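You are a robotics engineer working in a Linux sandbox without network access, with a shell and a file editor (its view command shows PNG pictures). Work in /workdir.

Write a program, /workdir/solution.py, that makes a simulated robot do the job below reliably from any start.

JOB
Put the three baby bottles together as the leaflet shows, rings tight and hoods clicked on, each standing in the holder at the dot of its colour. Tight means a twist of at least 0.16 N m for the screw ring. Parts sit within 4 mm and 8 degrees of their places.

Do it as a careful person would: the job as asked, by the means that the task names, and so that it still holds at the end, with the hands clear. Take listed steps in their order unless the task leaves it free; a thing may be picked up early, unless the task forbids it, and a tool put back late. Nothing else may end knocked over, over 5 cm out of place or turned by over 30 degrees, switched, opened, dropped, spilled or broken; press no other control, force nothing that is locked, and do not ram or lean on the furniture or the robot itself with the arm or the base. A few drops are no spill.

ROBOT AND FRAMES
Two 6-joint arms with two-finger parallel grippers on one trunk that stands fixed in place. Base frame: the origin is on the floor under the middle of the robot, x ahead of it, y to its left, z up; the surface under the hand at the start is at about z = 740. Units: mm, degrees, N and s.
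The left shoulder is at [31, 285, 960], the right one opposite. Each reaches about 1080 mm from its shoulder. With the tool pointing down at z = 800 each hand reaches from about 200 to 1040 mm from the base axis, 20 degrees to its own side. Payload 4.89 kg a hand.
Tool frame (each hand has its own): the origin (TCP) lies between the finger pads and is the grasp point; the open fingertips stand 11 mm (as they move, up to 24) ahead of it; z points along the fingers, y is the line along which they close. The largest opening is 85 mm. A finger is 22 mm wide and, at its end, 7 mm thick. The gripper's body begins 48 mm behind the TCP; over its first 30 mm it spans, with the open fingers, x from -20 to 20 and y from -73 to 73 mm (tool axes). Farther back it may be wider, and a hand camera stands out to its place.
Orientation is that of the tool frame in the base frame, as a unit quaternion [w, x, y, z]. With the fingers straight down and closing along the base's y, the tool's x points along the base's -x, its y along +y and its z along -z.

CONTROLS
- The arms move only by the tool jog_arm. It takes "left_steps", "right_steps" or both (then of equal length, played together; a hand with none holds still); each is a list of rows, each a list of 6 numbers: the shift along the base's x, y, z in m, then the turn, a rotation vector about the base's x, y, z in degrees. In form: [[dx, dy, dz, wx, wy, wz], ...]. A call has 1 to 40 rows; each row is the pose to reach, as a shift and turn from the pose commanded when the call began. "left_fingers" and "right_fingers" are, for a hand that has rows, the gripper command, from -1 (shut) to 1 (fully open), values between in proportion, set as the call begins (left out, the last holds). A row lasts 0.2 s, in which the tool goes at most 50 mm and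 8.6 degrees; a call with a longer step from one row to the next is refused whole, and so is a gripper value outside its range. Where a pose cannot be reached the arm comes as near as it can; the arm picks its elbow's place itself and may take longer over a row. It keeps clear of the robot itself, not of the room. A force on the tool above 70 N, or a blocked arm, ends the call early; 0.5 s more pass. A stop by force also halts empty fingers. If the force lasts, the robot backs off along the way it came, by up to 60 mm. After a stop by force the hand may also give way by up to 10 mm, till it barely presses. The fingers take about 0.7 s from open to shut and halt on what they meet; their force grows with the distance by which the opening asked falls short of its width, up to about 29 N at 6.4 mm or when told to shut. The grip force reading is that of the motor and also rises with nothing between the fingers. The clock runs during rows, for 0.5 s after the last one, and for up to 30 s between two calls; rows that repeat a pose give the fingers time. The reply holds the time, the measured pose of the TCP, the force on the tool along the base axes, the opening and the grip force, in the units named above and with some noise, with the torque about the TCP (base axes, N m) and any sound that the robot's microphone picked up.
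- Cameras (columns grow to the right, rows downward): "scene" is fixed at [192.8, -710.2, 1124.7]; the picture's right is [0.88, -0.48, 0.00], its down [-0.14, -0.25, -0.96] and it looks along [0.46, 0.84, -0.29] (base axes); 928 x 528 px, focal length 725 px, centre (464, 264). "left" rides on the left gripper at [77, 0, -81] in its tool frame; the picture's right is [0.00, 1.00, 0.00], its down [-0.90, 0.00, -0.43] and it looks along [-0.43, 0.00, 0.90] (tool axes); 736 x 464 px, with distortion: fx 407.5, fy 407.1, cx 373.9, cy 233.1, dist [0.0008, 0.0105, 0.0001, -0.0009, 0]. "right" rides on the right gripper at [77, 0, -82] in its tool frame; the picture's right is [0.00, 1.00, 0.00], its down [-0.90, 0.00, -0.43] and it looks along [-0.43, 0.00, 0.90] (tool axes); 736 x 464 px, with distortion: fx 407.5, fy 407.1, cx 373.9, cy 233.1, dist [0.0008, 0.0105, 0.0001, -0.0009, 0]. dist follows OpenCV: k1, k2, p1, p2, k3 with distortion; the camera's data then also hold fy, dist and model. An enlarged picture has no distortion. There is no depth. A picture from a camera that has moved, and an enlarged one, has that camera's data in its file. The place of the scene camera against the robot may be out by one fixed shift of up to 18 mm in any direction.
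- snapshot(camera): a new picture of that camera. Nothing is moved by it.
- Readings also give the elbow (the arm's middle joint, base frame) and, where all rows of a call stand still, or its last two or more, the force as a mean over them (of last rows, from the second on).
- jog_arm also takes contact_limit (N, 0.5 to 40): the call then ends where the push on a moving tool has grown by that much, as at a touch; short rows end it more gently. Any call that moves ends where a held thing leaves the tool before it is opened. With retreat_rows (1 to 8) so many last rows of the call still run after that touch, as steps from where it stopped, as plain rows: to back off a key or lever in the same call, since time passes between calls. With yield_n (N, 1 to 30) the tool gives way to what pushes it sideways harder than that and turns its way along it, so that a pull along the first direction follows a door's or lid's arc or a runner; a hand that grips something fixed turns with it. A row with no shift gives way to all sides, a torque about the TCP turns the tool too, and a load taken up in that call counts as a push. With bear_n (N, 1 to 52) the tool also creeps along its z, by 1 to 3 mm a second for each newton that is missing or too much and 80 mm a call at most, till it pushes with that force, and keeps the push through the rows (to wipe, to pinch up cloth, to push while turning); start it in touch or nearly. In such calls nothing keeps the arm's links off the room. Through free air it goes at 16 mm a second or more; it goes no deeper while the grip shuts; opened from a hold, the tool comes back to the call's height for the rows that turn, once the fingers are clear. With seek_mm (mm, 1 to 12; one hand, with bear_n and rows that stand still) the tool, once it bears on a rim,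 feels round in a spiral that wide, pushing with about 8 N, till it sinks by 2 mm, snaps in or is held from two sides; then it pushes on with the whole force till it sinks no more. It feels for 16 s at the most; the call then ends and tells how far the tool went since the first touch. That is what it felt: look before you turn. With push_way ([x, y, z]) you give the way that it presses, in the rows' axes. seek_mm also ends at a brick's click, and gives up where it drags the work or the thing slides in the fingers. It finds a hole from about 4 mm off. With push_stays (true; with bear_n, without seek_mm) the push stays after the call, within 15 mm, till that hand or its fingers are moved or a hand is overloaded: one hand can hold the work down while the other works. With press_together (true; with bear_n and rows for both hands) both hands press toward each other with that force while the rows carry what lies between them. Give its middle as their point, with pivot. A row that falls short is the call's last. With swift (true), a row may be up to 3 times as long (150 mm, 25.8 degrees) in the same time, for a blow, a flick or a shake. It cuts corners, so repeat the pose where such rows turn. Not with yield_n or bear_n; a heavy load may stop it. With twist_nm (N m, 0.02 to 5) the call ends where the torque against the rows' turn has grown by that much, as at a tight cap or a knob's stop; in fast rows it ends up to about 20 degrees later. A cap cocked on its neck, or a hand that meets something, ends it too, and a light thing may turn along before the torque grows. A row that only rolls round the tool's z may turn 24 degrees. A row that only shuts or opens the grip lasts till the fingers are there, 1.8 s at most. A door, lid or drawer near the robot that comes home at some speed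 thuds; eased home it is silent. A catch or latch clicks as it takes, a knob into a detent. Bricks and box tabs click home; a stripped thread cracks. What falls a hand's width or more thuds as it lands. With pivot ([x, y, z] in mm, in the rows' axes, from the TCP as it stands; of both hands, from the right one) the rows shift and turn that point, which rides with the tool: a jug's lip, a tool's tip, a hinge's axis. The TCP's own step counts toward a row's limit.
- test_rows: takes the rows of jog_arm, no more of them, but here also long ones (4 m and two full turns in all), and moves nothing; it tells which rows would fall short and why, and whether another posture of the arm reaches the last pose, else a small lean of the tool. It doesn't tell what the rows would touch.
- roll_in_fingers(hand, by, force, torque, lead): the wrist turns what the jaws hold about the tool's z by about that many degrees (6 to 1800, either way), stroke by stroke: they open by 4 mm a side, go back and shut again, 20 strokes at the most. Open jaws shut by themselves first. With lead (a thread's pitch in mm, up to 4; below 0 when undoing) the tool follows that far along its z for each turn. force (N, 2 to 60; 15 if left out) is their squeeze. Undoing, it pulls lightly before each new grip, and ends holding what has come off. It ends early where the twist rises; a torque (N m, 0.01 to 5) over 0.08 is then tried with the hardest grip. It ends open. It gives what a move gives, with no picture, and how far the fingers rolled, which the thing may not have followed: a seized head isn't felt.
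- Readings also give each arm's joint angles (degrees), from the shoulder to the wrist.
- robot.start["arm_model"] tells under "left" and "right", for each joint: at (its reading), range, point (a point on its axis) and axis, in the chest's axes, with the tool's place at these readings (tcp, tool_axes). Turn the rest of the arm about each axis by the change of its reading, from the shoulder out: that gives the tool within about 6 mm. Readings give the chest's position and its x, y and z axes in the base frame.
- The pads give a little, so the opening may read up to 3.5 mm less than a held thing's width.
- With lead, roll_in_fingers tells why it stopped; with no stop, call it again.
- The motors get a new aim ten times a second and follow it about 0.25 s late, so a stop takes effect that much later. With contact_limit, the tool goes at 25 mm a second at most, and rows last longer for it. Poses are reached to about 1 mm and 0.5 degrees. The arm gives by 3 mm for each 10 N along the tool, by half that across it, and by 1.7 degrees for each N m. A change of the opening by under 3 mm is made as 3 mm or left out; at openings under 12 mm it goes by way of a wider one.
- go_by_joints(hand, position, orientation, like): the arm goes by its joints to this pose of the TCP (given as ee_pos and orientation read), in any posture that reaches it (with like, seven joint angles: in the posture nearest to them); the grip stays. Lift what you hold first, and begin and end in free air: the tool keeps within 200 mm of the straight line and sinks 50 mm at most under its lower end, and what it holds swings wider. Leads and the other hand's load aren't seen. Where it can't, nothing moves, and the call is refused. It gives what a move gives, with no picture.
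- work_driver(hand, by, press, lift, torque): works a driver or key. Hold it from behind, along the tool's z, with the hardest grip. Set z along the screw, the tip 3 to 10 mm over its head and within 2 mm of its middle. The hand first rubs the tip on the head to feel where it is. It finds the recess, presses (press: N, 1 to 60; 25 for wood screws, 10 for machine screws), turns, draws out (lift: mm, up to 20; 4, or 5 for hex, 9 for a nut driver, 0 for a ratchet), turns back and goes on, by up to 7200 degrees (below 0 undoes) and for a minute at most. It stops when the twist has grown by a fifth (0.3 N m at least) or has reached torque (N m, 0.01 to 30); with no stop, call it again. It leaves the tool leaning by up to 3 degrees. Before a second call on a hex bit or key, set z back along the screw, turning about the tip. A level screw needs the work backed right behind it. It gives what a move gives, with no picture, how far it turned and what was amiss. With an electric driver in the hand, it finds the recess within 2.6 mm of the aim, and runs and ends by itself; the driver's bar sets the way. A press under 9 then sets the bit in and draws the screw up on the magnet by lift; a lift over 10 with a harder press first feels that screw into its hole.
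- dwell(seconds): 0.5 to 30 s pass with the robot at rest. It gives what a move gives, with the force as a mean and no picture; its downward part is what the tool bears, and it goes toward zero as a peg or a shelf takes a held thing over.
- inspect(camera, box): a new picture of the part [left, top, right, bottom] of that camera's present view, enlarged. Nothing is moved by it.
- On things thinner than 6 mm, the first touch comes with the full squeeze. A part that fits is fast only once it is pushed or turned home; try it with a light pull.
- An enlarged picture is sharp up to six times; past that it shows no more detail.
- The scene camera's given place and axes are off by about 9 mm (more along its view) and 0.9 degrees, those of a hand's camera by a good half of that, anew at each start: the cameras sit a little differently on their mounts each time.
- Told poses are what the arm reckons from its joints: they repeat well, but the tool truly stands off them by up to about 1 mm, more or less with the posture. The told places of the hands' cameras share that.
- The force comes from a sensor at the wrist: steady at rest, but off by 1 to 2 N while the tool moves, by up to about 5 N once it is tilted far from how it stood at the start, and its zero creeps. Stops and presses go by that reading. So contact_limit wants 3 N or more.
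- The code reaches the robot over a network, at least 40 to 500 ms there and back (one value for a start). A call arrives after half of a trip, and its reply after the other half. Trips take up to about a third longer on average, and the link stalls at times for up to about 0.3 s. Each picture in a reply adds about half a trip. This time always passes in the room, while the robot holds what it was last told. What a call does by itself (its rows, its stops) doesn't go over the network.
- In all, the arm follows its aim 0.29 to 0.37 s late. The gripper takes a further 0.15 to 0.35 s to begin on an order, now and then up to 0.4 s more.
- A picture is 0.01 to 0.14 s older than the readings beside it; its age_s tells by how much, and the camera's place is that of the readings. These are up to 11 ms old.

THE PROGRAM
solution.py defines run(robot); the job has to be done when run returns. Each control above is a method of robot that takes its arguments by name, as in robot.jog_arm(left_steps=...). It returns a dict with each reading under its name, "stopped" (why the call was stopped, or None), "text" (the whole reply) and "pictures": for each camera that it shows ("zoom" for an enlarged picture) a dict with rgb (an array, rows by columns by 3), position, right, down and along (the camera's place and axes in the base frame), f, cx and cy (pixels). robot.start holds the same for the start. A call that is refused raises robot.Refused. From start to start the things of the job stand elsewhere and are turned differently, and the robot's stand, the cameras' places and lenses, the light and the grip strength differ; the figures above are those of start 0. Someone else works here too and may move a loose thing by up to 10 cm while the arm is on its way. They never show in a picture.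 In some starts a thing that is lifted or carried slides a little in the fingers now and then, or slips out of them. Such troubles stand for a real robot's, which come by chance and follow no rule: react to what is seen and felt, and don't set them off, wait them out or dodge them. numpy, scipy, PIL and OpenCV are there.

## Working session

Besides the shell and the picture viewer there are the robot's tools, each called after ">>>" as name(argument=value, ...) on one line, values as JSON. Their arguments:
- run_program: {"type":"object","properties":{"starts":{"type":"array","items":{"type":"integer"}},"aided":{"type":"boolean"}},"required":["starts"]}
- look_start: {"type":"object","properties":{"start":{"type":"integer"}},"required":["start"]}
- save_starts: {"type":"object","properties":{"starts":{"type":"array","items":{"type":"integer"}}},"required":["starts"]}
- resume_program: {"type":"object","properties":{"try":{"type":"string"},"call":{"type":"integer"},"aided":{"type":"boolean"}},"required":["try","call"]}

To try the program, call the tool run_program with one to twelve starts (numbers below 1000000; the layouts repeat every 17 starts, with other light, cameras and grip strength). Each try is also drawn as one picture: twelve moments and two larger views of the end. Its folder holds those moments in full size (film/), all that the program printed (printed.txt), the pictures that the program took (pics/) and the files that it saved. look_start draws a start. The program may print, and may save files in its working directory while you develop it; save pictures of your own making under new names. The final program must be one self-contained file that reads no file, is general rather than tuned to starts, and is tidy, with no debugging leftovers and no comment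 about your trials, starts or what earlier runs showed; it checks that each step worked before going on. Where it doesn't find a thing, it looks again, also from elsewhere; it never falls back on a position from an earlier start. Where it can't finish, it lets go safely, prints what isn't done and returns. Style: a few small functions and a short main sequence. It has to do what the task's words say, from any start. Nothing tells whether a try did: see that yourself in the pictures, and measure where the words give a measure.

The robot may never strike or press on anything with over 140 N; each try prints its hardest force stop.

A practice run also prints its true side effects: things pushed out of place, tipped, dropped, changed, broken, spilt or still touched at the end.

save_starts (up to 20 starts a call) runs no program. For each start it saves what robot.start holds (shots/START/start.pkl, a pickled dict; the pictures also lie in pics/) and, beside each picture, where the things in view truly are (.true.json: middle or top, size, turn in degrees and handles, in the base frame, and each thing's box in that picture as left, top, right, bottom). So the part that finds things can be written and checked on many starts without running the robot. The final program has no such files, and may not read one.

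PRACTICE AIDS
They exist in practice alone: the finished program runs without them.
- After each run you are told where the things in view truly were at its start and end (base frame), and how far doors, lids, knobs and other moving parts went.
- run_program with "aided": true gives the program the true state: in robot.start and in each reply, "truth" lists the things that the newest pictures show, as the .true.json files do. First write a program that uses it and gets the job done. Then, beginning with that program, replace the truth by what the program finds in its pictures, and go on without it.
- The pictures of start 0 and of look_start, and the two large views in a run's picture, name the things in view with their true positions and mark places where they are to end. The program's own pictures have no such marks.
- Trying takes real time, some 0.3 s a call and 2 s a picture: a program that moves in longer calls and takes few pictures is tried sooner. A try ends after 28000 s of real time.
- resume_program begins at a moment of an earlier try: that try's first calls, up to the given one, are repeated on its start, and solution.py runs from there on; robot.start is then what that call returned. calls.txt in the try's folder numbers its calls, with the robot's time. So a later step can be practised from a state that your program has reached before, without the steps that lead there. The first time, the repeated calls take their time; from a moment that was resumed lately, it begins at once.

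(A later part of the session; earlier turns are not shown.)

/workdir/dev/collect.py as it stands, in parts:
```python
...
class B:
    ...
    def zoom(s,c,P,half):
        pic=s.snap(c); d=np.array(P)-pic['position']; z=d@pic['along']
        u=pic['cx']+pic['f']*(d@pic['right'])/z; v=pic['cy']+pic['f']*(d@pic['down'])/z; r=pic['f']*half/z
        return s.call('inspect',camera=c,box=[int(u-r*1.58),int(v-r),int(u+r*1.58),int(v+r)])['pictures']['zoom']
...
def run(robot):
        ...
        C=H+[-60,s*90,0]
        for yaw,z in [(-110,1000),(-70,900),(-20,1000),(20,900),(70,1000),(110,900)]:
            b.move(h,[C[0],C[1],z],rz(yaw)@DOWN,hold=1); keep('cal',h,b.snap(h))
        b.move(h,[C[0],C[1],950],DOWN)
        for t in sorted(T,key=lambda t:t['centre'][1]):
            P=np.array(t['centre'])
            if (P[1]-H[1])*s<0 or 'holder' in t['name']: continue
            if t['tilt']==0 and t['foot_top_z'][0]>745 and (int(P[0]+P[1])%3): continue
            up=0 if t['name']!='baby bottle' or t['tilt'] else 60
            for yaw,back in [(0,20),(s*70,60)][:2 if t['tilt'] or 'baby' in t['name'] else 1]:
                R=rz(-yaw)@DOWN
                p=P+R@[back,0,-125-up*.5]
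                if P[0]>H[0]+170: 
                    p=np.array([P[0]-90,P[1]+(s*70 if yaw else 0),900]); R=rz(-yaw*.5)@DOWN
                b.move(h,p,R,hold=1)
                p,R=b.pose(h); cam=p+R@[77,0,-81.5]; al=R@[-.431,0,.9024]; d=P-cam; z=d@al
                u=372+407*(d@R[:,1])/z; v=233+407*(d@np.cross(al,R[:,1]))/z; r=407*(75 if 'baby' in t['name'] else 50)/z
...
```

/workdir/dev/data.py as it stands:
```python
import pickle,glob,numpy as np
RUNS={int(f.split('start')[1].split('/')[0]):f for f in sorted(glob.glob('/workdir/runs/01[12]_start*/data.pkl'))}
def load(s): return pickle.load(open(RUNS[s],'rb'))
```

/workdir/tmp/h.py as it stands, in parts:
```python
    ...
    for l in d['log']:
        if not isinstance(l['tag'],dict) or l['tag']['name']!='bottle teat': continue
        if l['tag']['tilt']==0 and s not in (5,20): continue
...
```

View /workdir/tmp/a.jpg

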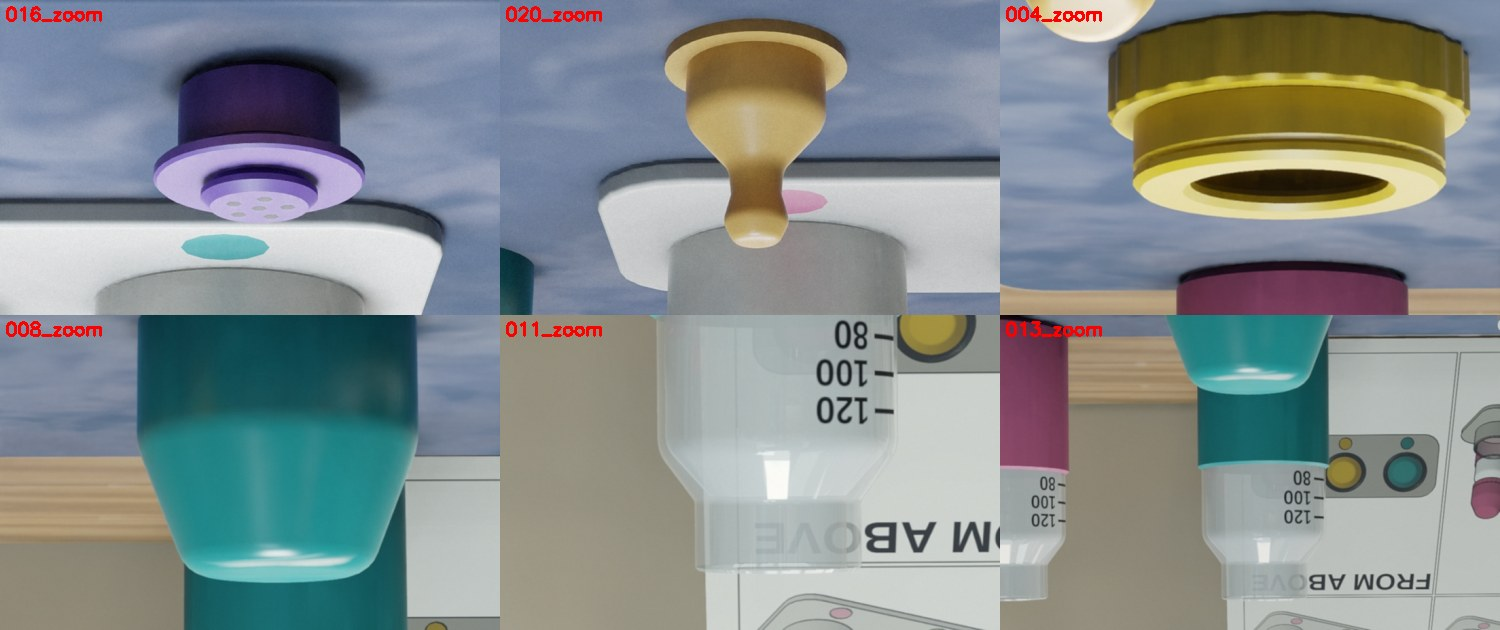

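```bash
cd /workdir; cat > dev/p0_head.py <<'E'
"""Assemble three baby bottles in their holder: bottles, vents, teats, screw rings, hoods.

Lengths are in mm and angles in degrees. A pose is a position and a rotation matrix in the base frame.
"""
import itertools
from dataclasses import dataclass, field, replace
from functools import lru_cache

import cv2
import numpy as np
from scipy.optimize import least_squares
from scipy.spatial.transform import Rotation

UP = np.array([0.0, 0.0, 1.0])
DOWN = np.diag([-1.0, 1.0, -1.0])
TABLE_Z, MAT_Z, PLATE_Z = 740.0, 750.0, 756.0
COLOURS = ("teal", "yellow", "pink")
HANDS = ("left", "right")

# Every part is round. Its outline is a list of (height over its foot, radius).
OUTLINES = {
    "bottle": [(0, 0), (0, 25.9), (57, 25.9), (57, 25), (84, 25), (96, 17.5), (110, 17.5), (110, 0)],
    "vent": [(0, 0), (0, 13.5), (14, 13.5), (14, 17), (16, 17), (16, 9), (19, 9), (20, 8), (20, 0)],
    "teat": [(0, 0), (0, 17), (2, 17), (2, 12.5), (11, 12.5), (14, 11.5), (22, 5), (27, 4.5), (32, 5.5),
             (36, 3.5), (36, 0)],
    "ring": [(0, 19), (0, 25), (9, 25), (9, 21.5), (17, 21.5), (18, 20.5), (18, 13.5), (15.5, 13.5), (15.5, 19),
             (0, 19)],
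    "hood": [(0, 0), (0, 25), (22, 25), (42, 17.5), (45, 14), (45, 0)],
    "dot": [(0, 0), (0, 8.7), (0.1, 8.7), (0.1, 0)],
}
SLEEVE_TOP = 57


class Trouble(Exception):
    """A step did not go as planned."""


def unit(v):
    return v / np.maximum(np.linalg.norm(v, axis=-1, keepdims=True), 1e-9)


def turn(axis, degrees):
    return Rotation.from_rotvec(np.multiply(axis, degrees), degrees=True).as_matrix()


def heading(degrees):
    return np.array([np.cos(np.radians(degrees)), np.sin(np.radians(degrees)), 0.0])


def bearing(v):
    return np.degrees(np.arctan2(v[1], v[0]))


def angle_between(a, b):
    return np.degrees(np.arccos(np.clip(unit(a) @ unit(b), -1, 1)))


def wrap(degrees):
    return (degrees + 180) % 360 - 180


def swing(axis):
    """The shortest rotation that takes the vertical to this axis."""
    side = np.cross(UP, axis)
    return turn(unit(side) if side.any() else heading(0), angle_between(UP, axis))


@lru_cache(None)
def distance_table(kind):
    """Signed distance to the outline, in half-millimetre cells from 40 mm under the foot on."""
    solid = np.zeros((400, 301), np.uint8)
    outline = np.array(OUTLINES[kind], float)
    for side in (-1, 1):
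        corners = np.c_[150 + 2 * side * outline[:, 1], 80 + 2 * outline[:, 0]]
        cv2.fillPoly(solid, [np.round(corners).astype(np.int32)], 1)
    outside, inside = (cv2.distanceTransform(m, cv2.DIST_L2, 0) for m in (1 - solid, solid))
    return (outside - np.maximum(inside - 1, 0))[:, 150:] / 2


@dataclass(eq=False)
class Part:
    kind: str
    colour: str
    foot: np.ndarray
    axis: np.ndarray = field(default_factory=UP.copy)
    score: float = 0.0

    def __str__(self):
        return self.kind if self.kind in ("vent", "teat") else f"{self.colour} {self.kind}"

    @property
    def height(self):
        return max(h for h, _ in OUTLINES[self.kind])

    @property
    def radius(self):
        return max(r for _, r in OUTLINES[self.kind])

    @property
    def middle(self):
        return self.at(self.height / 2)

    @property
    def size(self):
        return np.hypot(self.radius, self.height / 2)

    @property
    def tilt(self):
        return angle_between(self.axis, UP)

    def at(self, height):
        return self.foot + height * self.axis

    def moved(self, shift, rotation=np.eye(3), about=0.0):
        return replace(self, foot=rotation @ (self.foot - about) + about + shift, axis=rotation @ self.axis)

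    def surface(self):
        """Points on the circles of the outline."""
        spokes = np.array([heading(a) for a in range(0, 360, 20)]) @ swing(self.axis).T
        return np.vstack([self.at(h) + r * spokes for h, r in OUTLINES[self.kind] if r])

    def distance(self, points):
        offset = points - self.foot
        height = offset @ self.axis
        radius = np.sqrt(np.maximum((offset * offset).sum(-1) - height ** 2, 0))
        h, r = np.clip(height, -40, 159), np.minimum(radius, 75)
        table = distance_table(self.kind)
        return table[(2 * h + 80.5).astype(int), (2 * r + 0.5).astype(int)] + np.hypot(height - h, radius - r)
E
cat > dev/p1_vision.py <<'E'


# ---------------------------------------------------------------- pictures

# A tint is a wedge of hues in the plane (log R/G, log B/G), and how far inside it a colour counts in full.
TINTS = {"teal": (150, 215, 0.16), "yellow": (-125, -76, 0.12), "pink": (-15, 44, 0.12),
         "purple": (44, 105, 0.08), "tan": (-84, -58, 0.13), "blue": (95, 160, 0.04), "wood": (-80, -35, 0.06)}
SHIFTS = np.eye(6)[:3]
ANY_MOTION = np.eye(6)


class View:
    """An undistorted picture with its camera."""

    def __init__(self, picture, tool, mount=np.zeros(6), white=np.zeros(2)):
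        self.tool, self.told = tool, picture
        self.focal = np.array([picture["f"], picture.get("fy", picture["f"])])
        self.centre = np.array([picture["cx"], picture["cy"]])
        rgb = np.ascontiguousarray(picture["rgb"])
        if "dist" in picture:
            matrix = np.vstack([np.c_[np.diag(self.focal), self.centre], [0, 0, 1]])
            rgb = cv2.undistort(rgb, matrix, np.array(picture["dist"], float))
        red, green, blue = cv2.split(np.log(cv2.GaussianBlur(rgb.astype(np.float32), (0, 0), 0.9) + 8))
        self.light = (red + green + blue) / 3
        self.chroma = np.dstack([red - green, blue - green]) - white.astype(np.float32)
        self.open = np.zeros(self.light.shape, np.uint8)
        self.open[3:-3, 3:-3] = 1
        self.remount(mount)

    def remount(self, mount):
        """Correct the told camera by a shift and a turn in the tool's axes."""
        rotation = self.tool[1]
        self.position = self.told["position"] + rotation @ mount[:3]
        self.axes = np.array([self.told[k] for k in ("right", "down", "along")]) @ turn(rotation @ mount[3:], 1).T

    def project(self, points):
        local = (points - self.position) @ self.axes.T
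        return self.centre + self.focal * local[..., :2] / np.maximum(local[..., 2:], 1)

    def on_level(self, pixels, z):
        rays = np.insert((pixels - self.centre) / self.focal, 2, 1, axis=-1) @ self.axes
        return self.position + rays * (z - self.position[2]) / rays[..., 2:]

    def sample(self, image, points):
        """Values of an image at a two-dimensional array of points in the room."""
        return cv2.remap(image, self.project(points).astype(np.float32), None, cv2.INTER_LINEAR)

    def sees(self, points):
        return self.sample(self.open, np.reshape(points, (-1, 1, 3)))[:, 0] > 0

    def block(self, points):
        """Leave out what the convex hull of these points covers."""
        points = points[(points - self.position) @ self.axes[2] > 5]
        if len(points) > 2:
            hull = cv2.convexHull(np.clip(self.project(points), -9999, 9999).astype(np.int32))
            cv2.fillConvexPoly(self.open, hull, 0)


def tint(chroma, name):
    """How much, from 0 to 1, these chroma values are of the named colour."""
    if name == "white":
        return np.clip(2.2 - np.linalg.norm(chroma, axis=-1) / 0.11, 0, 1)
    low, high, full = TINTS[name]
    inside = np.minimum(chroma @ heading(low + 90)[:2], chroma @ heading(high - 90)[:2])
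    return np.clip(inside / full, 0, 1)


def blobs(view, mask, least):
    """Middles and areas of the patches of a mask."""
    mask = cv2.morphologyEx(mask.astype(np.uint8) & view.open, cv2.MORPH_OPEN, np.ones((3, 3)))
    _, _, stats, middles = cv2.connectedComponentsWithStats(mask)
    return [(m, s[4]) for m, s in zip(middles[1:], stats[1:]) if s[4] >= least]


# ---------------------------------------------------------------- fitting outlines to pictures

@lru_cache(None)
def mesh(kind):
    """Corner circles of the outline and the mantles between them: heights, radii, normals and spacing."""
    outline = np.array(OUTLINES[kind], float)
    steps = np.diff(outline, axis=0)
    normals = unit(np.c_[-steps[:, 1], steps[:, 0]])
    angles = np.radians(np.arange(0, 360, 7.5))
    circles = [(i, a) for i in range(1, len(steps)) for a in angles[::2 if outline[i, 1] < 10 and kind != "dot" else 1]]
    mantles = [(i, f) for i, step in enumerate(steps) if abs(step[0]) > 1.5
               for n in [int(np.ceil(np.hypot(*step) / 3))] for f in (np.arange(n) + 0.5) / n]
    return outline, steps, normals, np.array(circles), np.reshape(mantles, (-1, 2))


def contour(part, eye):
    """Points of the part's visible contour, their outward normals, and whether the background lies behind them."""
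    outline, steps, normals, circles, mantles = mesh(part.kind)
    frame = swing(part.axis)
    ex, ey, ez = (eye - part.foot) @ frame
    reach, towards = np.hypot(ex, ey) + 1e-6, np.arctan2(ey, ex)

    corner, angle = circles[:, 0].astype(int), circles[:, 1]
    h, r = outline[corner].T
    sight = np.c_[ez - h, reach * np.cos(angle) - r]
    below, above = (normals[corner - 1] * sight).sum(1) > 0, (normals[corner] * sight).sum(1) > 0
    painted = (part.kind == "bottle") & (corner == 2) & below
    keep = (below != above) | painted
    outward = np.where(painted[:, None], [1, 0], normals[corner - 1] + normals[corner])
    rows = [np.c_[h, r, angle, outward, 0 * h, 0 * h, 0 * h + 1, painted][keep]]

    piece = mantles[:, 0].astype(int)
    h, r = (outline[piece] + mantles[:, 1:] * steps[piece]).T
    cosine = (r - normals[piece, 0] * (ez - h) / normals[piece, 1]) / reach
    for side in (-1, 1):
        angle = side * np.arccos(np.clip(cosine, -1, 1))
        rows.append(np.c_[h, r, angle, normals[piece], steps[piece], 0 * h, 0 * h][abs(cosine) < 1])

    h, r, angle, out_h, out_r, run_h, run_r, run_round, painted = np.vstack(rows).T[:, :, None]
    spoke = np.c_[np.cos(angle + towards), np.sin(angle + towards), 0 * angle] @ frame.T
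    points = part.foot + h * part.axis + r * spoke
    rays = unit(points - eye)
    normal = unit(np.cross(run_h * part.axis + run_r * spoke + run_round * np.cross(part.axis, spoke), rays))
    normal *= np.sign((normal * (out_h * part.axis + out_r * spoke)).sum(1, keepdims=True))
    depth = np.linspace(-2, 2, 51) * part.size
    solid = part.distance((points + 1.2 * normal)[:, None] + depth[:, None] * rays[:, None]) <= 0
    painted = painted[:, 0] > 0
    visible = ~solid[:, :25].any(1) | painted
    return points[visible], normal[visible], (~solid.any(1) | painted)[visible]


def cross_sections(part, view, offsets):
    """Colours across the contour: points, normals, outer flags, the part's own tint and the raw channels."""
    points, normals, outer = contour(part, view.position)
    lines = points[:, None] + offsets[:, None] * normals[:, None]
    seen = view.sample(view.open, lines[:, [0, len(offsets) // 2, -1]]).all(1)
    if not seen.any():
        return None
    lines, points = lines[seen], points[seen]
    chroma, light = view.sample(view.chroma, lines), view.sample(view.light, lines)
    own = tint(chroma * (2.5 if part.kind == "dot" else 1), part.colour)
    if part.kind == "bottle":
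        clear = (points - part.foot) @ part.axis > SLEEVE_TOP + 0.1
        own[clear] = tint(chroma[clear], "white")
    return points, normals[seen], outer[seen], own, np.dstack([chroma, light])


def edge_offsets(part, view, reach, sharp):
    """Where, along its normal, the picture shows each contour point, and how clearly."""
    offsets = np.linspace(-1.5, 1.5, 37) * reach
    sections = cross_sections(part, view, offsets)
    if sections is None:
        return np.zeros((0, 3)), np.zeros((0, 3)), np.zeros(0), np.zeros(0)
    points, normals, outer, own, channels = sections
    span = np.subtract.outer(np.arange(37), np.arange(6, 31))
    step = np.sign(span) * np.exp(-(span / (2.5 if sharp else 6.0)) ** 2)
    step /= np.abs(step).sum(0) / 2
    strength = np.maximum(-own @ step, 0)
    if sharp:
        change = np.linalg.norm(np.einsum("nsc,st->ntc", channels, step) * [1, 1, 0.6], axis=-1)
        strength = change * (1 + 2 * strength)
    else:
        strength *= outer[:, None]
    best = np.clip((strength * (1 - 0.4 * np.linspace(-1, 1, 25) ** 2)).argmax(1), 1, 23)
    left, peak, right = (strength[np.arange(len(best)), best + k] for k in (-1, 0, 1))
    between = np.clip((left - right) / np.minimum(2 * (left - 2 * peak + right), -1e-6), -1, 1)
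    return points, normals, (best - 12 + between) * reach / 12, np.minimum(peak / (0.25 if sharp else 0.6), 1) ** 2


def fit(part, views, motions, reaches, sharp=False):
    """Move the part, by the given motions (shift, turn) only, until its contour lies on the pictures' edges."""
    motions = np.asarray(motions)
    for reach in reaches:
        found = [edge_offsets(part, view, reach, sharp) for view in views]
        points, normals, offsets, clarity = (np.concatenate(x) for x in zip(*found))
        slopes = np.c_[normals, np.cross(points - part.middle, normals) / part.size] @ motions.T
        change = np.zeros(len(motions))
        for tolerance in (1, 0.5, 0.25, 0.15):
            weights = clarity / (1 + ((offsets - slopes @ change) / (tolerance * reach)) ** 2)
            weighted = slopes.T * weights
            change = np.linalg.solve(weighted @ slopes + 0.05 * np.eye(len(motions)), weighted @ offsets)
        motion = change @ motions
        part = part.moved(motion[:3], turn(np.degrees(motion[3:]), 1 / part.size), part.middle)
    return replace(part, score=agreement(part, views))


def agreement(part, views):
    """The share of the outer contour that has the part's colour within and another one without."""
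    hits = total = 0
    for view in views:
        margin = 0.8 + 1.3 * np.linalg.norm(part.middle - view.position) / view.focal[0]
        sections = cross_sections(part, view, np.array([-1.5, -1, 0, 1, 1.5]) * margin)
        if sections is not None:
            own = sections[3][sections[2]]
            hits += np.clip(2 * (own[:, :2].max(1) - own[:, 3:].min(1)), 0, 1).sum()
            total += len(own)
    return hits / max(total, 30)
E
cat > dev/t_util.py <<'E'
import sys,time; sys.path.insert(0,'/workdir/dev')
import glob
for f in sorted(glob.glob('/workdir/dev/p[0-9]_*.py')): exec(compile(open(f).read(),f,'exec'))
import data
np.set_printoptions(precision=2, suppress=True, linewidth=200)
KIND={'baby bottle':'bottle','vent insert':'vent','bottle teat':'teat','screw ring':'ring','bottle hood':'hood'}
def draw(img,view,part,col=(0,255,0),scale=1,off=(0,0)):
    P,N,o=contour(part,view.position)
    for (u,v),oo in zip(view.project(P),o):
        cv2.circle(img,(int(((u-off[0]+.5)*scale-.5)*16),int(((v-off[1]+.5)*scale-.5)*16)),16,col if oo else (255,0,0),-1,cv2.LINE_AA,4)
def crop(view,part,size=300,k=1.35,others=()):
    u,v=view.project(part.middle); r=part.size*k*view.focal[0]/((part.middle-view.position)@view.axes[2])
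    s=size/2/r
    rgb=np.ascontiguousarray(view.told['rgb'][:,:,::-1])
    if 'dist' in view.told: rgb=cv2.undistort(rgb,np.vstack([np.c_[np.diag(view.focal),view.centre],[0,0,1]]),np.array(view.told['dist'],float))
    M=np.array([[s,0,-(u-r)*s+.5*s-.5],[0,s,-(v-r)*s+.5*s-.5]])
    im=cv2.warpAffine(rgb,M,(size,size),flags=cv2.INTER_CUBIC)
    for p in others: draw(im,view,p,(0,0,255),s,(u-r,v-r))
    draw(im,view,part,(0,255,0),s,(u-r,v-r)); return im
def label(im,t): cv2.putText(im,t,(3,13),0,.42,(0,0,0),3); cv2.putText(im,t,(3,13),0,.42,(255,255,255),1); return im
def sheet(tiles,cols,f='/workdir/tmp/a.jpg'):
    tiles=list(tiles)
    while len(tiles)%cols: tiles.append(tiles[0]*0)
    cv2.imwrite(f,np.vstack([np.hstack(tiles[i:i+cols]) for i in range(0,len(tiles),cols)]),[1,90])
def filepic(f):
    import json
    c=json.load(open(f[:-3]+'json')); c={k:(np.array(v) if isinstance(v,list) else v) for k,v in c.items()}
    c['rgb']=cv2.imread(f)[:,:,::-1].copy(); return c
E
cat > tmp/t.py <<'E'
exec(open('/workdir/dev/t_util.py').read())
T=[]
for f,kind,col,xy in [('003_start0/pics/016','vent','purple',(523,183)),('003_start0/pics/020','teat','tan',(524,-3)),('004_start0/pics/004','ring','yellow',(595,-195)),('004_start0/pics/008','hood','teal',(663,-91)),('004_start0/pics/013','bottle','teal',(770,-86)),('004_start0/pics/011','bottle','teal',(770,-86))]:
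    v=View(filepic(f'runs/{f}_zoom.png'),(np.zeros(3),np.eye(3)))
    p=Part(kind,col,np.array([*xy,750.]))
    t=time.time()
    p=fit(p,[v],SHIFTS,(8,6,4,3)); p=fit(p,[v],SHIFTS,(2,1,1),True)
    print(p,time.time()-t, p.foot,p.score)
    T.append(crop(v,p,520,1.1))
sheet(T,3)
E
python3 tmp/t.py
```

```text
vent 0.020304203033447266 [530.8  184.19 745.29] 1.0
teat 0.018154144287109375 [536.5   -1.93 744.25] 0.7217372566108093
yellow ring 0.021115779876708984 [ 593.69 -190.35  745.61] 0.7194948252202945
teal hood 0.015025138854980469 [662.07 -86.04 744.84] 0.5079365079365079
teal bottle 0.022143840789794922 [770.03 -81.22 746.54] 0.4653117883800109
teal bottle 0.025152206420898438 [769.7  -78.48 753.12] 0.009445724953699273
```

View /workdir/tmp/a.jpg

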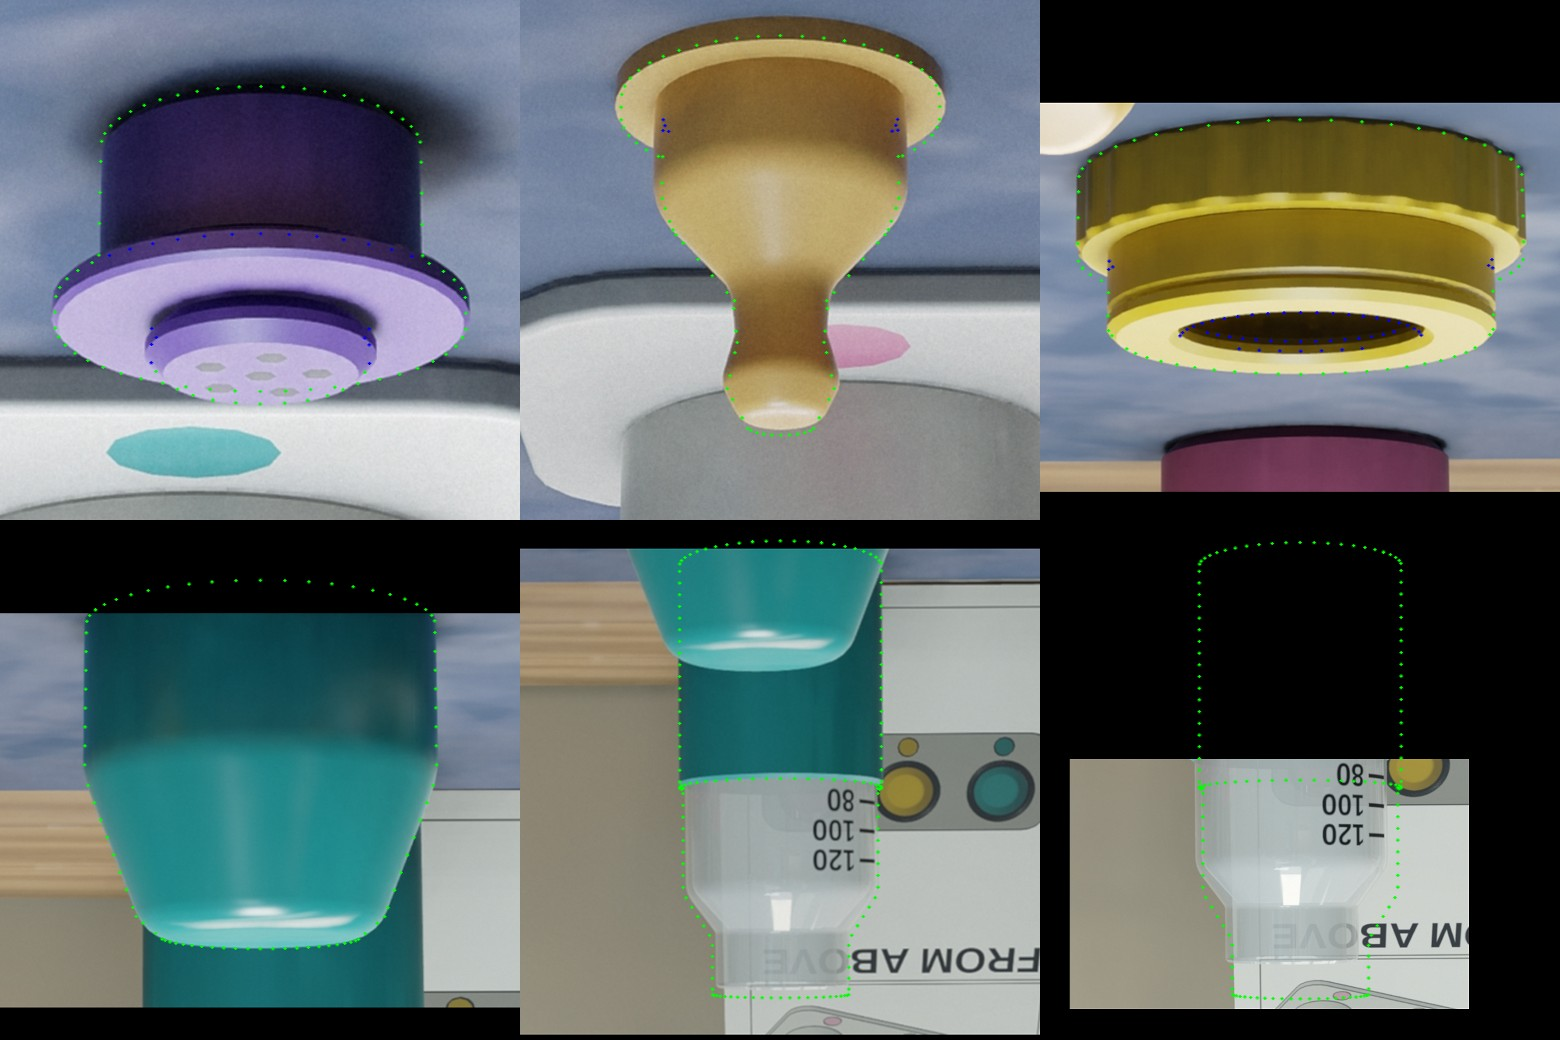

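```bash
cd /workdir; cat > dev/p2_find.py <<'E'


# ---------------------------------------------------------------- finding the holder

CUP_PITCH, DOT_TO_CUP = 86.0, 45.0


@dataclass
class Holder:
    """The middle dot, the bearing from the dots to the cups, and the colours in their order along the row."""
    dot: np.ndarray
    back: float
    order: tuple

    def dot_of(self, colour):
        return self.dot + (self.order.index(colour) - 1) * CUP_PITCH * heading(self.back + 90)

    def cup_of(self, colour):
        return self.dot_of(colour) + DOT_TO_CUP * heading(self.back)

    def distance(self, points):
        local = (points - self.cup_of(self.order[1])) @ turn(UP, self.back)
        plate = box_distance(local - [-10, 0, -3], [48, 131, 3])
        return np.minimum(plate, box_distance(local - [0, 0, 14], [30, 116, 14]))


def box_distance(points, half):
    excess = np.abs(points) - half
    return np.linalg.norm(np.maximum(excess, 0), axis=-1) + np.minimum(excess.max(-1), 0)


def dots_in(view, colour):
    """Patches of this colour that have a dot's size at the height of the holder's plate."""
    for pixel, area in blobs(view, tint(2.5 * view.chroma, colour) > 0.5, 40):
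        place = view.on_level(pixel, PLATE_Z)
        depth = (place - view.position) @ view.axes[2]
        if depth > 0 and 0.4 < area * depth ** 3 / (238 * view.focal[0] ** 2 * (view.position[2] - PLATE_Z)) < 1.8:
            dot = fit(Part("dot", colour, place), [view], SHIFTS[:2], (3, 2))
            dot = fit(dot, [view], SHIFTS[:2], (1.5, 1.5), sharp=True)
            if dot.score > 0.5:
                yield dot


def find_holder(view):
    """The holder and its three dots, if the picture shows them in an evenly spaced row."""
    for dots in itertools.product(*(list(dots_in(view, colour)) for colour in COLOURS)):
        for a, b, c in itertools.permutations(dots):
            row = c.foot - a.foot
            if abs(np.linalg.norm(row) - 2 * CUP_PITCH) > 8 or np.linalg.norm(a.foot + row / 2 - b.foot) > 3:
                continue
            beside = b.foot + np.outer(np.linspace(-1.2, 1.2, 25), row / 2)
            sides = np.array([beside + side * 22 * heading(bearing(row) - 90) for side in (1, -1)])
            white = tint(view.sample(view.chroma, sides), "white").mean(1)
            if white[0] > white[1] + 0.15:
                return Holder((a.foot + b.foot + c.foot) / 3, bearing(row) - 90, (a.colour, b.colour, c.colour)), dots
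    return None, ()


def find_white(view):
    """The chroma that white things have in this picture."""
    white = np.zeros(2)
    bright = view.chroma[view.light > np.percentile(view.light, 60)][::7]
    for spread in (0.16, 0.1, 0.06):
        near = bright[np.linalg.norm(bright - white, axis=1) < spread]
        white = np.median(near, axis=0) if len(near) > 50 else white
    return white


def solve_mount(sightings, holder):
    """The camera's error on its mount that makes all sightings (view, colour, pixel) of the dots agree."""
    def misses(x):
        placed = replace(holder, dot=holder.dot + [x[6], x[7], 0], back=holder.back + x[8])
        for view in {view for view, _, _ in sightings}:
            view.remount(x[:6])
        offsets = [view.on_level(pixel, PLATE_Z) - placed.dot_of(colour) for view, colour, pixel in sightings]
        return np.r_[np.array(offsets)[:, :2].ravel(), 0.03 * x[:3], 0.3 * x[3:6]]

    return least_squares(misses, np.zeros(9), loss="soft_l1", f_scale=0.4, x_scale=[5, 5, 5, 1, 1, 1, 5, 5, 1]).x[:6]
E
cat > dev/t_cal.py <<'E'
exec(open('/workdir/dev/t_util.py').read())
import pickle
out={}
for s in data.RUNS:
    d=data.load(s); H=[t for t in d['truth'] if 'holder' in t['name']][0]
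    for h in HANDS:
        L=[l for l in d['log'] if l['hand']==h and l['tag'] in('cal','survey')]
        ws=np.array([find_white(View(l['pic'],l['pose'])) for l in L]); w=np.median(ws,0)
        S=[];n=''
        for l in L:
            v=View(l['pic'],l['pose'],white=w); ho,dots=find_holder(v); n+='1' if ho else '0'
            if ho: hol=ho; S+=[(v,x.colour,v.project(x.foot)) for x in dots]
        m=solve_mount(S,hol)
        P={c:np.array([v.on_level(px,756)[:2] for v,cc,px in S if cc==c]) for c in COLOURS}
        res=np.vstack([p-p.mean(0) for p in P.values()])
        mid=P['yellow'].mean(0)+35*heading(hol.back)[:2]
        print(s,h,n,'w',w,ws.std(0),'m',m,'rms %.2f max %.2f'%(res.std(),abs(res).max()),'span %.1f'%np.linalg.norm(P['teal'].mean(0)-P['pink'].mean(0)),mid-H['centre'][:2],hol.order[0])
        out[s,h]=(m,w)
pickle.dump(out,open('/workdir/tmp/cal.pkl','wb'))
E
time python3 dev/t_cal.py
```

```text
0 left 1000111100 w [-0.02  0.  ] [0. 0.] m [-2.79 -0.07 -6.05  0.33  0.53 -0.1 ] rms 0.39 max 1.24 span 172.0 [0.6  0.08] pink
0 right 0001001111 w [-0.02 -0.01] [0. 0.] m [-4.25 -4.21  0.31  0.08 -0.41 -0.12] rms 0.30 max 0.76 span 172.0 [0.39 0.17] pink
13 left 1101111100 w [ 0.05 -0.08] [0.03 0.07] m [ 0.93 -3.05 -5.6   0.16 -0.42 -0.4 ] rms 0.34 max 1.13 span 172.1 [ 0.28 -0.83] pink
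13 right 0001000111 w [ 0.04 -0.07] [0.02 0.05] m [-9.32 -3.33 11.27 -0.13 -0.42 -0.5 ] rms 0.29 max 1.07 span 171.9 [ 0.14 -0.12] pink
5 left 0000110000 w [-0.   -0.03] [0.   0.01] m [-2.27  3.61 -1.01 -0.34  0.06 -0.05] rms 0.05 max 0.08 span 172.0 [ 0.97 -0.32] pink
5 right 0011000111 w [-0.01 -0.03] [0.   0.01] m [ 6.71 -1.89 -5.35 -0.45  0.49  0.62] rms 0.22 max 0.62 span 171.9 [-0.87  0.46] pink
6 left 1000111000 w [ 0.01 -0.  ] [0. 0.] m [  0.14   6.61 -10.39   0.31   0.12  -0.75] rms 0.32 max 1.14 span 172.0 [1.14 0.11] pink
6 right 0001001111 w [-0.01  0.01] [0.01 0.01] m [-0.01  0.99 -2.2   0.11  0.21 -0.26] rms 0.35 max 0.80 span 172.1 [0.57 0.53] pink
19 left 0000110000 w [ 0.01 -0.06] [0.02 0.05] m [ 0.55  9.3  -8.   -0.07 -0.03 -0.12] rms 0.04 max 0.09 span 172.0 [-0.3   0.81] pink
19 right 0001000111 w [ 0.03 -0.07] [0.02 0.05] m [-1.87  2.81 -1.68 -0.26  0.15  0.07] rms 0.16 max 0.41 span 171.9 [0.21 1.62] pink
20 left 1100000000 w [-0.04 -0.02] [0.   0.01] m [ 1.79 -0.09  0.26 -0.17 -0.24 -0.52] rms 0.07 max 0.12 span 172.0 [-0.06 -4.64] pink
20 right 1011011111 w [ 0.06 -0.11] [0.04 0.06] m [ 5.81 -2.13 -0.06  0.24  0.06  0.51] rms 0.27 max 0.64 span 172.0 [ 0.32 -0.37] pink
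24 left 0001110000 w [-0.02 -0.07] [0.   0.02] m [ 2.56 -3.36 -3.96 -0.45  0.12  0.22] rms 0.07 max 0.12 span 172.0 [-0.33 -0.92] pinkTraceback (most recent call last):
  File "/workdir/dev/t_cal.py", line 13, in <module>
    m=solve_mount(S,hol)
  File "/workdir/dev/p2_find.py", line 78, in solve_mount
    return least_squares(misses, np.zeros(9), loss="soft_l1", f_scale=0.4, x_scale=[5, 5, 5, 1, 1, 1, 5, 5, 1]).x[:6]
           ~~~~~~~~~~~~~^^^^^^^^^^^^^^^^^^^^^^^^^^^^^^^^^^^^^^^^^^^^^^^^^^^^^^^^^^^^^^^^^^^^^^^^^^^^^^^^^^^^^^^
    return func(*args, **kwargs)
    vector_fun = VectorFunction(
        fun_wrapped,
    ...<6 lines>...
        workers=workers
    )
    self._update_fun()
    ~~~~~~~~~~~~~~~~^^
    self.f = self.fun_wrapped(xp_copy(self.x))
             ~~~~~~~~~~~~~~~~^^^^^^^^^^^^^^^^^
    return np.atleast_1d(self.fun(x))
                         ~~~~~~~~^^^
    return self.f(x, *self.args, **self.kwargs)
           ~~~~~~^^^^^^^^^^^^^^^^^^^^^^^^^^^^^^
  File "/workdir/dev/p2_find.py", line 76, in misses
    return np.r_[np.array(offsets)[:, :2].ravel(), 0.03 * x[:3], 0.3 * x[3:6]]
                 ~~~~~~~~~~~~~~~~~^^^^^^^
IndexError: too many indices for array: array is 1-dimensional, but 2 were indexed

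real	0m15.864s
user	0m15.776s
sys	0m1.397s
```

```bash
cd /workdir; cat > tmp/t.py <<'E'
exec(open('/workdir/dev/t_util.py').read())
T=[];tot=0
for s in data.RUNS:
    d=data.load(s); H=[t for t in d['truth'] if 'holder' in t['name']][0]
    ho=Holder(np.array([*H['centre'][:2],756.])-35*heading(H['yaw']+90),H['yaw']+90,('pink','yellow','teal'))
    for l in d['log']:
        if l['tag'] not in('cal','survey'): continue
        v=View(l['pic'],l['pose']); w=find_white(v); v=View(l['pic'],l['pose'],white=w)
        for c in COLOURS:
            P=ho.dot_of(c); u=v.project(P)
            if not(30<u[0]<706 and 30<u[1]<290): continue
            tot+=1
            if not any(np.linalg.norm(x.foot-P)<15 for x in dots_in(v,c)):
                p=Part('dot',c,P); im=crop(v,p,130,4)
                T.append(label(im,f'{s} {c} {w[0]:.2f} {w[1]:.2f}'))
print(tot,len(T))
sheet(T[:60],10)
E
python3 tmp/t.py
```

```text
352 70
```

View /workdir/tmp/a.jpg

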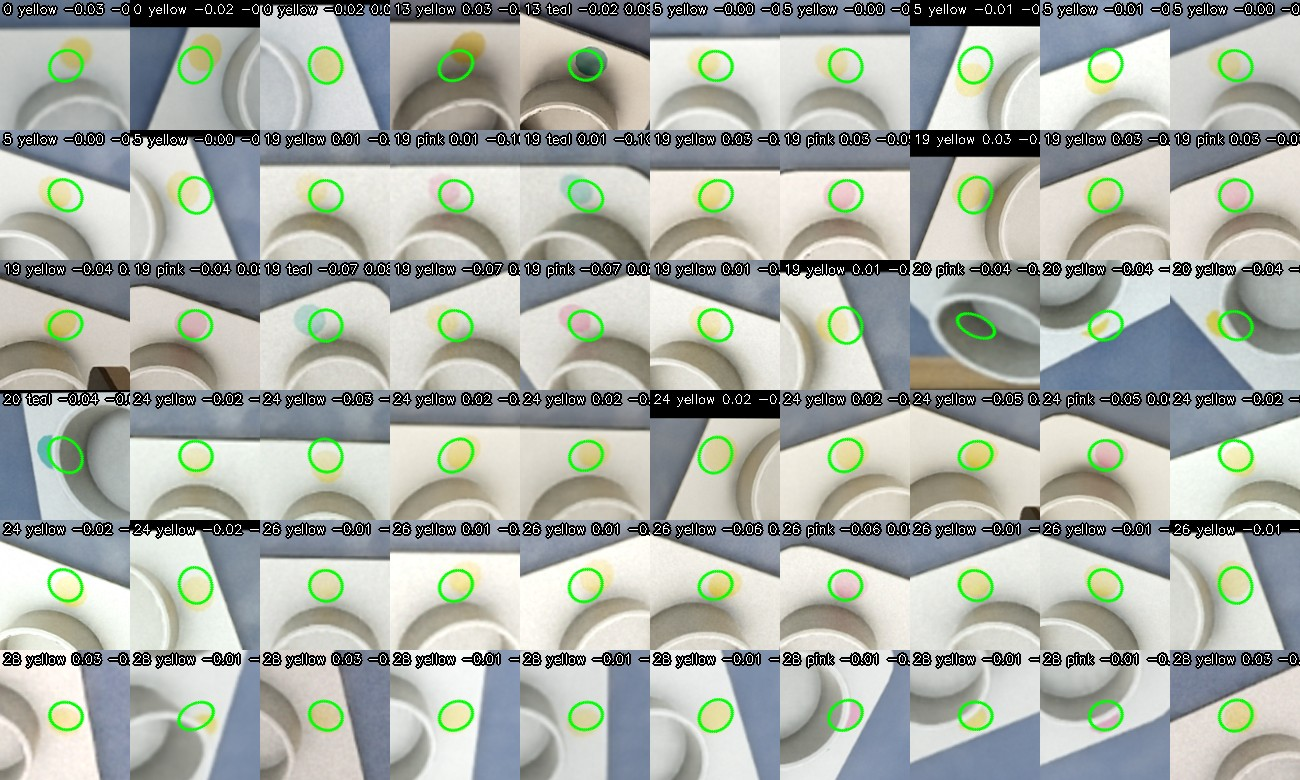

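```bash
cd /workdir; python3 - <<'E'
import re
s=open('dev/p0_head.py').read()
s=s.replace('''    "dot": [(0, 0), (0, 8.7), (0.1, 8.7), (0.1, 0)],\n''','')
open('dev/p0_head.py','w').write(s)
s=open('dev/p1_vision.py').read()
s=s.replace(' and kind != "dot"','').replace('tint(chroma * (2.5 if part.kind == "dot" else 1), part.colour)','tint(chroma, part.colour)')
s=s.replace('''    def sees(self, points):''','''    def from_above(self, image, z):
        """The image as a map of the level z: one cell a millimetre from MAP_CORNER on, columns along x."""
        camera = np.vstack([np.c_[np.diag(self.focal), self.centre], [0, 0, 1]]) @ self.axes
        mapping = np.c_[camera[:, :2], camera @ ([*MAP_CORNER, z] - self.position)]
        return cv2.warpPerspective(image, mapping, MAP_SIZE, flags=cv2.INTER_LINEAR | cv2.WARP_INVERSE_MAP)

    def sees(self, points):''')
s=s.replace('SHIFTS = ','MAP_CORNER, MAP_SIZE = np.array([300, -550]), (900, 1350)\nSHIFTS = ')
open('dev/p1_vision.py','w').write(s)
s=open('dev/p2_find.py').read()
a=s.index('def dots_in'); b=s.index('def solve_mount')
s=s[:a]+'''def find_dots(view):
    """For each colour, the round spots of a dot's size that have more of it than all their surroundings."""
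    chroma, seen = view.from_above(view.chroma, PLATE_Z), view.from_above(view.open, PLATE_Z)
    seen = cv2.erode(seen, np.ones((21, 21))) > 0
    across, along = np.mgrid[-12:13, -12:13]
    spread = np.hypot(across, along)
    rim = (abs(spread - 11.5) < 0.5).astype(np.uint8)
    found = {colour: [] for colour in COLOURS}
    for colour, hue in zip(COLOURS, (180, -88, 20)):
        amount = (chroma @ heading(hue)[:2]).astype(np.float32)
        smooth = cv2.GaussianBlur(amount, (0, 0), 1.5)
        contrast = (cv2.blur(amount, (9, 9)) - cv2.dilate(smooth, rim)) * seen
        for row, column in np.argwhere((contrast > 0.02) & (contrast == cv2.dilate(contrast, np.ones((15, 15))))):
            patch = cv2.getRectSubPix(chroma[..., 0], (25, 25), (float(column), float(row)))
            patch = np.dstack([patch, cv2.getRectSubPix(chroma[..., 1], (25, 25), (float(column), float(row)))])
            white = np.median(patch[rim > 0], axis=0)
            own = np.median(patch[spread < 5], axis=0) - white
            share = np.clip(2 * (patch - white) @ own / (own @ own + 1e-9) - 0.5, 0, 1) * (spread < 11.5)
            if abs(wrap(bearing(own) - hue)) < 35 and 200 < share.sum() < 290 and np.linalg.norm(white) < 0.3:
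                middle = np.array([(share * along).sum(), (share * across).sum()]) / share.sum()
                found[colour].append(Dot(colour, np.r_[MAP_CORNER + (column, row) + middle, PLATE_Z], white))
    return found


def find_holder(view):
    """The holder and its three dots, if the picture shows them in an evenly spaced row."""
    for dots in itertools.product(*find_dots(view).values()):
        for a, b, c in itertools.permutations(dots):
            row = c.place - a.place
            if abs(np.linalg.norm(row) - 2 * CUP_PITCH) > 9 or np.linalg.norm(a.place + row / 2 - b.place) > 3:
                continue
            beside = b.place + np.outer(np.linspace(-1.2, 1.2, 25), row / 2)
            sides = np.array([beside + side * 20 * heading(bearing(row) - 90) for side in (1, -1)])
            stain = np.median(np.linalg.norm(view.sample(view.chroma, sides) - b.white, axis=-1), axis=1)
            if stain[0] < stain[1]:
                middle = (a.place + b.place + c.place) / 3
                return Holder(middle, bearing(row) - 90, (a.colour, b.colour, c.colour)), dots
    return None, ()


'''+s[b:]
s=s.replace('CUP_PITCH, DOT_TO_CUP = 86.0, 45.0\n','CUP_PITCH, DOT_TO_CUP = 86.0, 45.0\nDot = namedtuple("Dot", "colour place white")\n')
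open('dev/p2_find.py','w').write(s)
s=open('dev/p0_head.py').read()
s=s.replace('import itertools\n','import itertools\nfrom collections import namedtuple\n')
open('dev/p0_head.py','w').write(s)
E
cat > dev/t_cal.py <<'E'
exec(open('/workdir/dev/t_util.py').read())
import pickle
out={};T=[]
for s in data.RUNS:
    d=data.load(s); H=[t for t in d['truth'] if 'holder' in t['name']][0]
    ht=Holder(np.array([*H['centre'][:2],756.])-35*heading(H['yaw']+90),H['yaw']+90,('pink','yellow','teal'))
    for h in HANDS:
        L=[l for l in d['log'] if l['hand']==h and l['tag'] in('cal','survey')]
        S=[];n='';ws=[]
        for l in L:
            v=View(l['pic'],l['pose']); ho,dots=find_holder(v); n+='1' if ho else '0'
            if ho: hol=ho; assert abs(wrap(ho.back-ht.back))<5
            F=find_dots(v)
            for c in COLOURS:
                P=ht.dot_of(c); u=v.project(P)
                near=[x for x in F[c] if np.linalg.norm(x.place-P)<20]
                if near: S.append((v,c,v.project(near[0].place))); ws.append(near[0].white)
                elif 30<u[0]<706 and 30<u[1]<290: T.append(label(crop(v,Part('vent',c,P-[0,0,10]),130,2),f'{s} {c}'))
        m=solve_mount(S,ht); w=np.median(ws,0)
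        P={c:np.array([v.on_level(px,756)[:2] for v,cc,px in S if cc==c]) for c in COLOURS}
        res=np.vstack([p-p.mean(0) for p in P.values()])
        mid=P['yellow'].mean(0)+35*heading(ht.back)[:2]
        print(s,h,n,len(S),'w',w,np.std(ws,0),'m',m,'rms %.2f max %.2f'%(res.std(),abs(res).max()),'span %.1f'%np.linalg.norm(P['teal'].mean(0)-P['pink'].mean(0)),mid-H['centre'][:2])
        out[s,h]=(m,w)
pickle.dump(out,open('/workdir/tmp/cal.pkl','wb'))
sheet(T[:40],10)
E
time python3 dev/t_cal.py
```

```text
Traceback (most recent call last):
  File "/workdir/dev/t_cal.py", line 12, in <module>
    if ho: hol=ho; assert abs(wrap(ho.back-ht.back))<5
                          ^^^^^^^^^^^^^^^^^^^^^^^^^^^^
AssertionError

real	0m0.879s
user	0m0.909s
sys	0m0.144s
```

View /workdir/tmp/a.jpg

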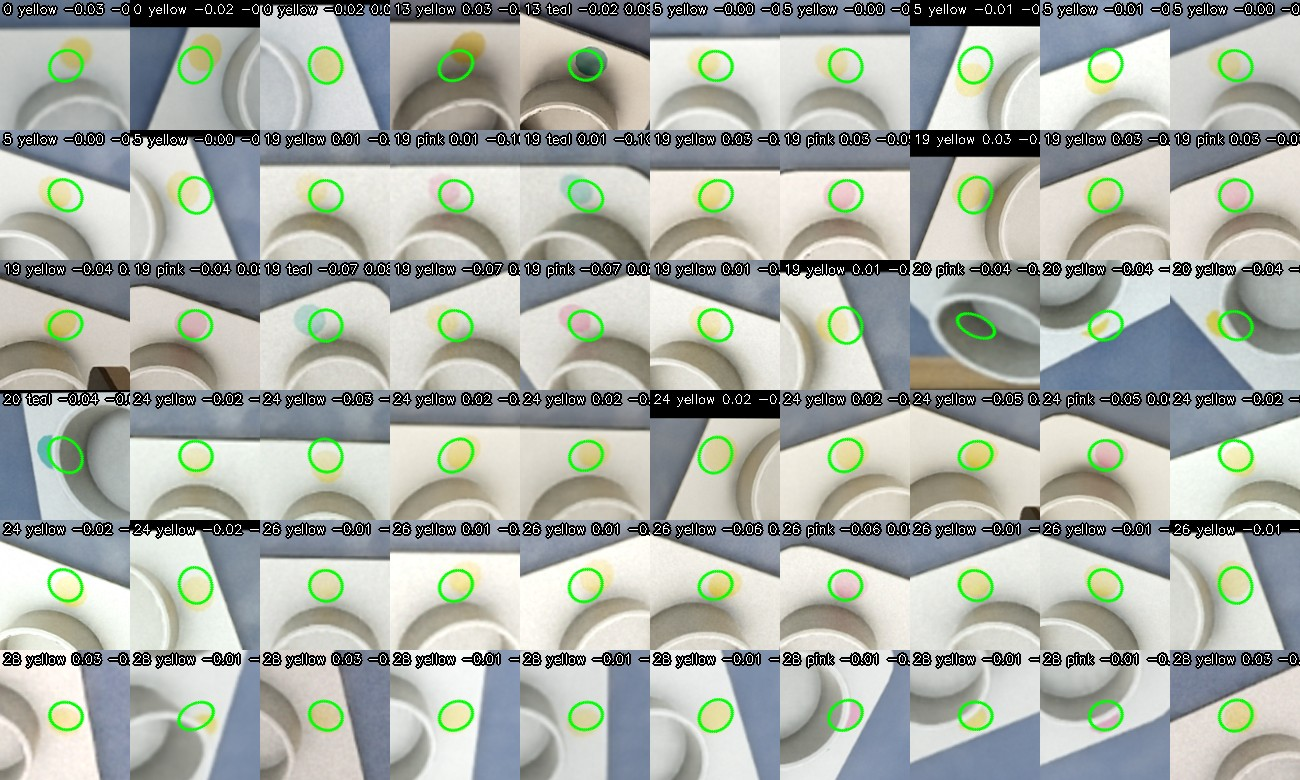

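```bash
cd /workdir; python3 - <<'E'
s=open('dev/p2_find.py').read()
s=s.replace('''            stain = np.median(np.linalg.norm(view.sample(view.chroma, sides) - b.white, axis=-1), axis=1)
            if stain[0] < stain[1]:''','''            stain = np.linalg.norm(view.sample(view.chroma, sides) - b.white, axis=-1)
            stain = np.median(np.where(view.sample(view.open, sides), stain, 0.15), axis=1)
            if stain[0] < stain[1]:''')
open('dev/p2_find.py','w').write(s)
E
rm tmp/a.jpg; time python3 dev/t_cal.py
```

```text
Traceback (most recent call last):
  File "/workdir/dev/t_cal.py", line 12, in <module>
    if ho: hol=ho; assert abs(wrap(ho.back-ht.back))<5
                          ^^^^^^^^^^^^^^^^^^^^^^^^^^^^
AssertionError

real	0m0.935s
user	0m1.068s
sys	0m0.080s
```

```bash
cd /workdir; sed -i 's/if ho: hol=ho; assert abs(wrap(ho.back-ht.back))<5/if ho and abs(wrap(ho.back-ht.back))>5: print("BAD",ho,ht)/' dev/t_cal.py; python3 dev/t_cal.py 2>&1 | cut -c1-260 | head -30
```

```text
/workdir/dev/t_cal.py:21: RuntimeWarning: Mean of empty slice.
  res=np.vstack([p-p.mean(0) for p in P.values()])
numpy/_core/_methods.py:144: RuntimeWarning: invalid value encountered in scalar divide
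  ret = ret.dtype.type(ret / rcount)
BAD Holder(dot=array([940.2 , 151.82, 756.  ]), back=np.float64(15.19804516922784), order=('teal', 'yellow', 'pink')) Holder(dot=array([591.,  90., 756.]), back=0.0, order=('pink', 'yellow', 'teal'))
BAD Holder(dot=array([902.8 ,  42.55, 756.  ]), back=np.float64(-174.03827302402078), order=('pink', 'yellow', 'teal')) Holder(dot=array([591.,  90., 756.]), back=0.0, order=('pink', 'yellow', 'teal'))
0 left 1100101100 14 w [-0.01  0.01] [0.01 0.  ] m [-2.49 -0.24 -5.87  0.31  0.47 -0.17] rms 0.10 max 0.25 span 172.0 [ 0.96 -0.27]
0 right 0000001000 13 w [-0.02 -0.01] [0.01 0.01] m [-4.63 -3.99  1.08 -0.01 -0.34  0.24] rms 0.11 max 0.25 span 172.0 [ 0.29 -0.07]
BAD Holder(dot=array([1005.31,   66.96,  756.  ]), back=np.float64(-173.01906645375715), order=('pink', 'yellow', 'teal')) Holder(dot=array([691., 132., 756.]), back=0.0, order=('pink', 'yellow', 'teal'))
13 left 0010000000 9 w [ 0.05 -0.07] [0.01 0.01] m [ 0.79 -2.7  -5.38  0.14 -0.39 -0.03] rms 0.14 max 0.26 span 172.0 [-0.09 -0.13]
13 right 0000001101 15 w [ 0.05 -0.08] [0.01 0.02] m [-10.59  -2.89  10.78  -0.09  -0.09  -0.29] rms 3.53 max 17.17 span 172.0 [5.23 0.24]
BAD Holder(dot=array([965.59,  72.94, 756.  ]), back=np.float64(-172.98138006271947), order=('pink', 'yellow', 'teal')) Holder(dot=array([641., 140., 756.]), back=0.0, order=('pink', 'yellow', 'teal'))
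BAD Holder(dot=array([970.76,  29.98, 756.  ]), back=np.float64(-173.44682654521284), order=('pink', 'yellow', 'teal')) Holder(dot=array([641., 140., 756.]), back=0.0, order=('pink', 'yellow', 'teal'))
5 left 1110111100 23 w [-0.   -0.02] [0.01 0.01] m [-2.07  3.33 -0.51 -0.42 -0.03  0.35] rms 2.81 max 17.76 span 172.1 [ 3.23 -0.88]
5 right 0000001000 16 w [-0.01 -0.02] [0.   0.01] m [ 5.99 -1.95 -5.48 -0.45  0.64  0.56] rms 0.13 max 0.28 span 171.9 [-0.12 -0.01]
BAD Holder(dot=array([938.83, 122.87, 756.  ]), back=np.float64(14.576097730409884), order=('teal', 'yellow', 'pink')) Holder(dot=array([591.,  90., 756.]), back=0.0, order=('pink', 'yellow', 'teal'))
Traceback (most recent call last):
  File "/workdir/dev/t_cal.py", line 21, in <module>
    res=np.vstack([p-p.mean(0) for p in P.values()])
ValueError: all the input array dimensions except for the concatenation axis must match exactly, but along dimension 1, the array at index 0 has size 0 and the array at index 1 has size 2
```

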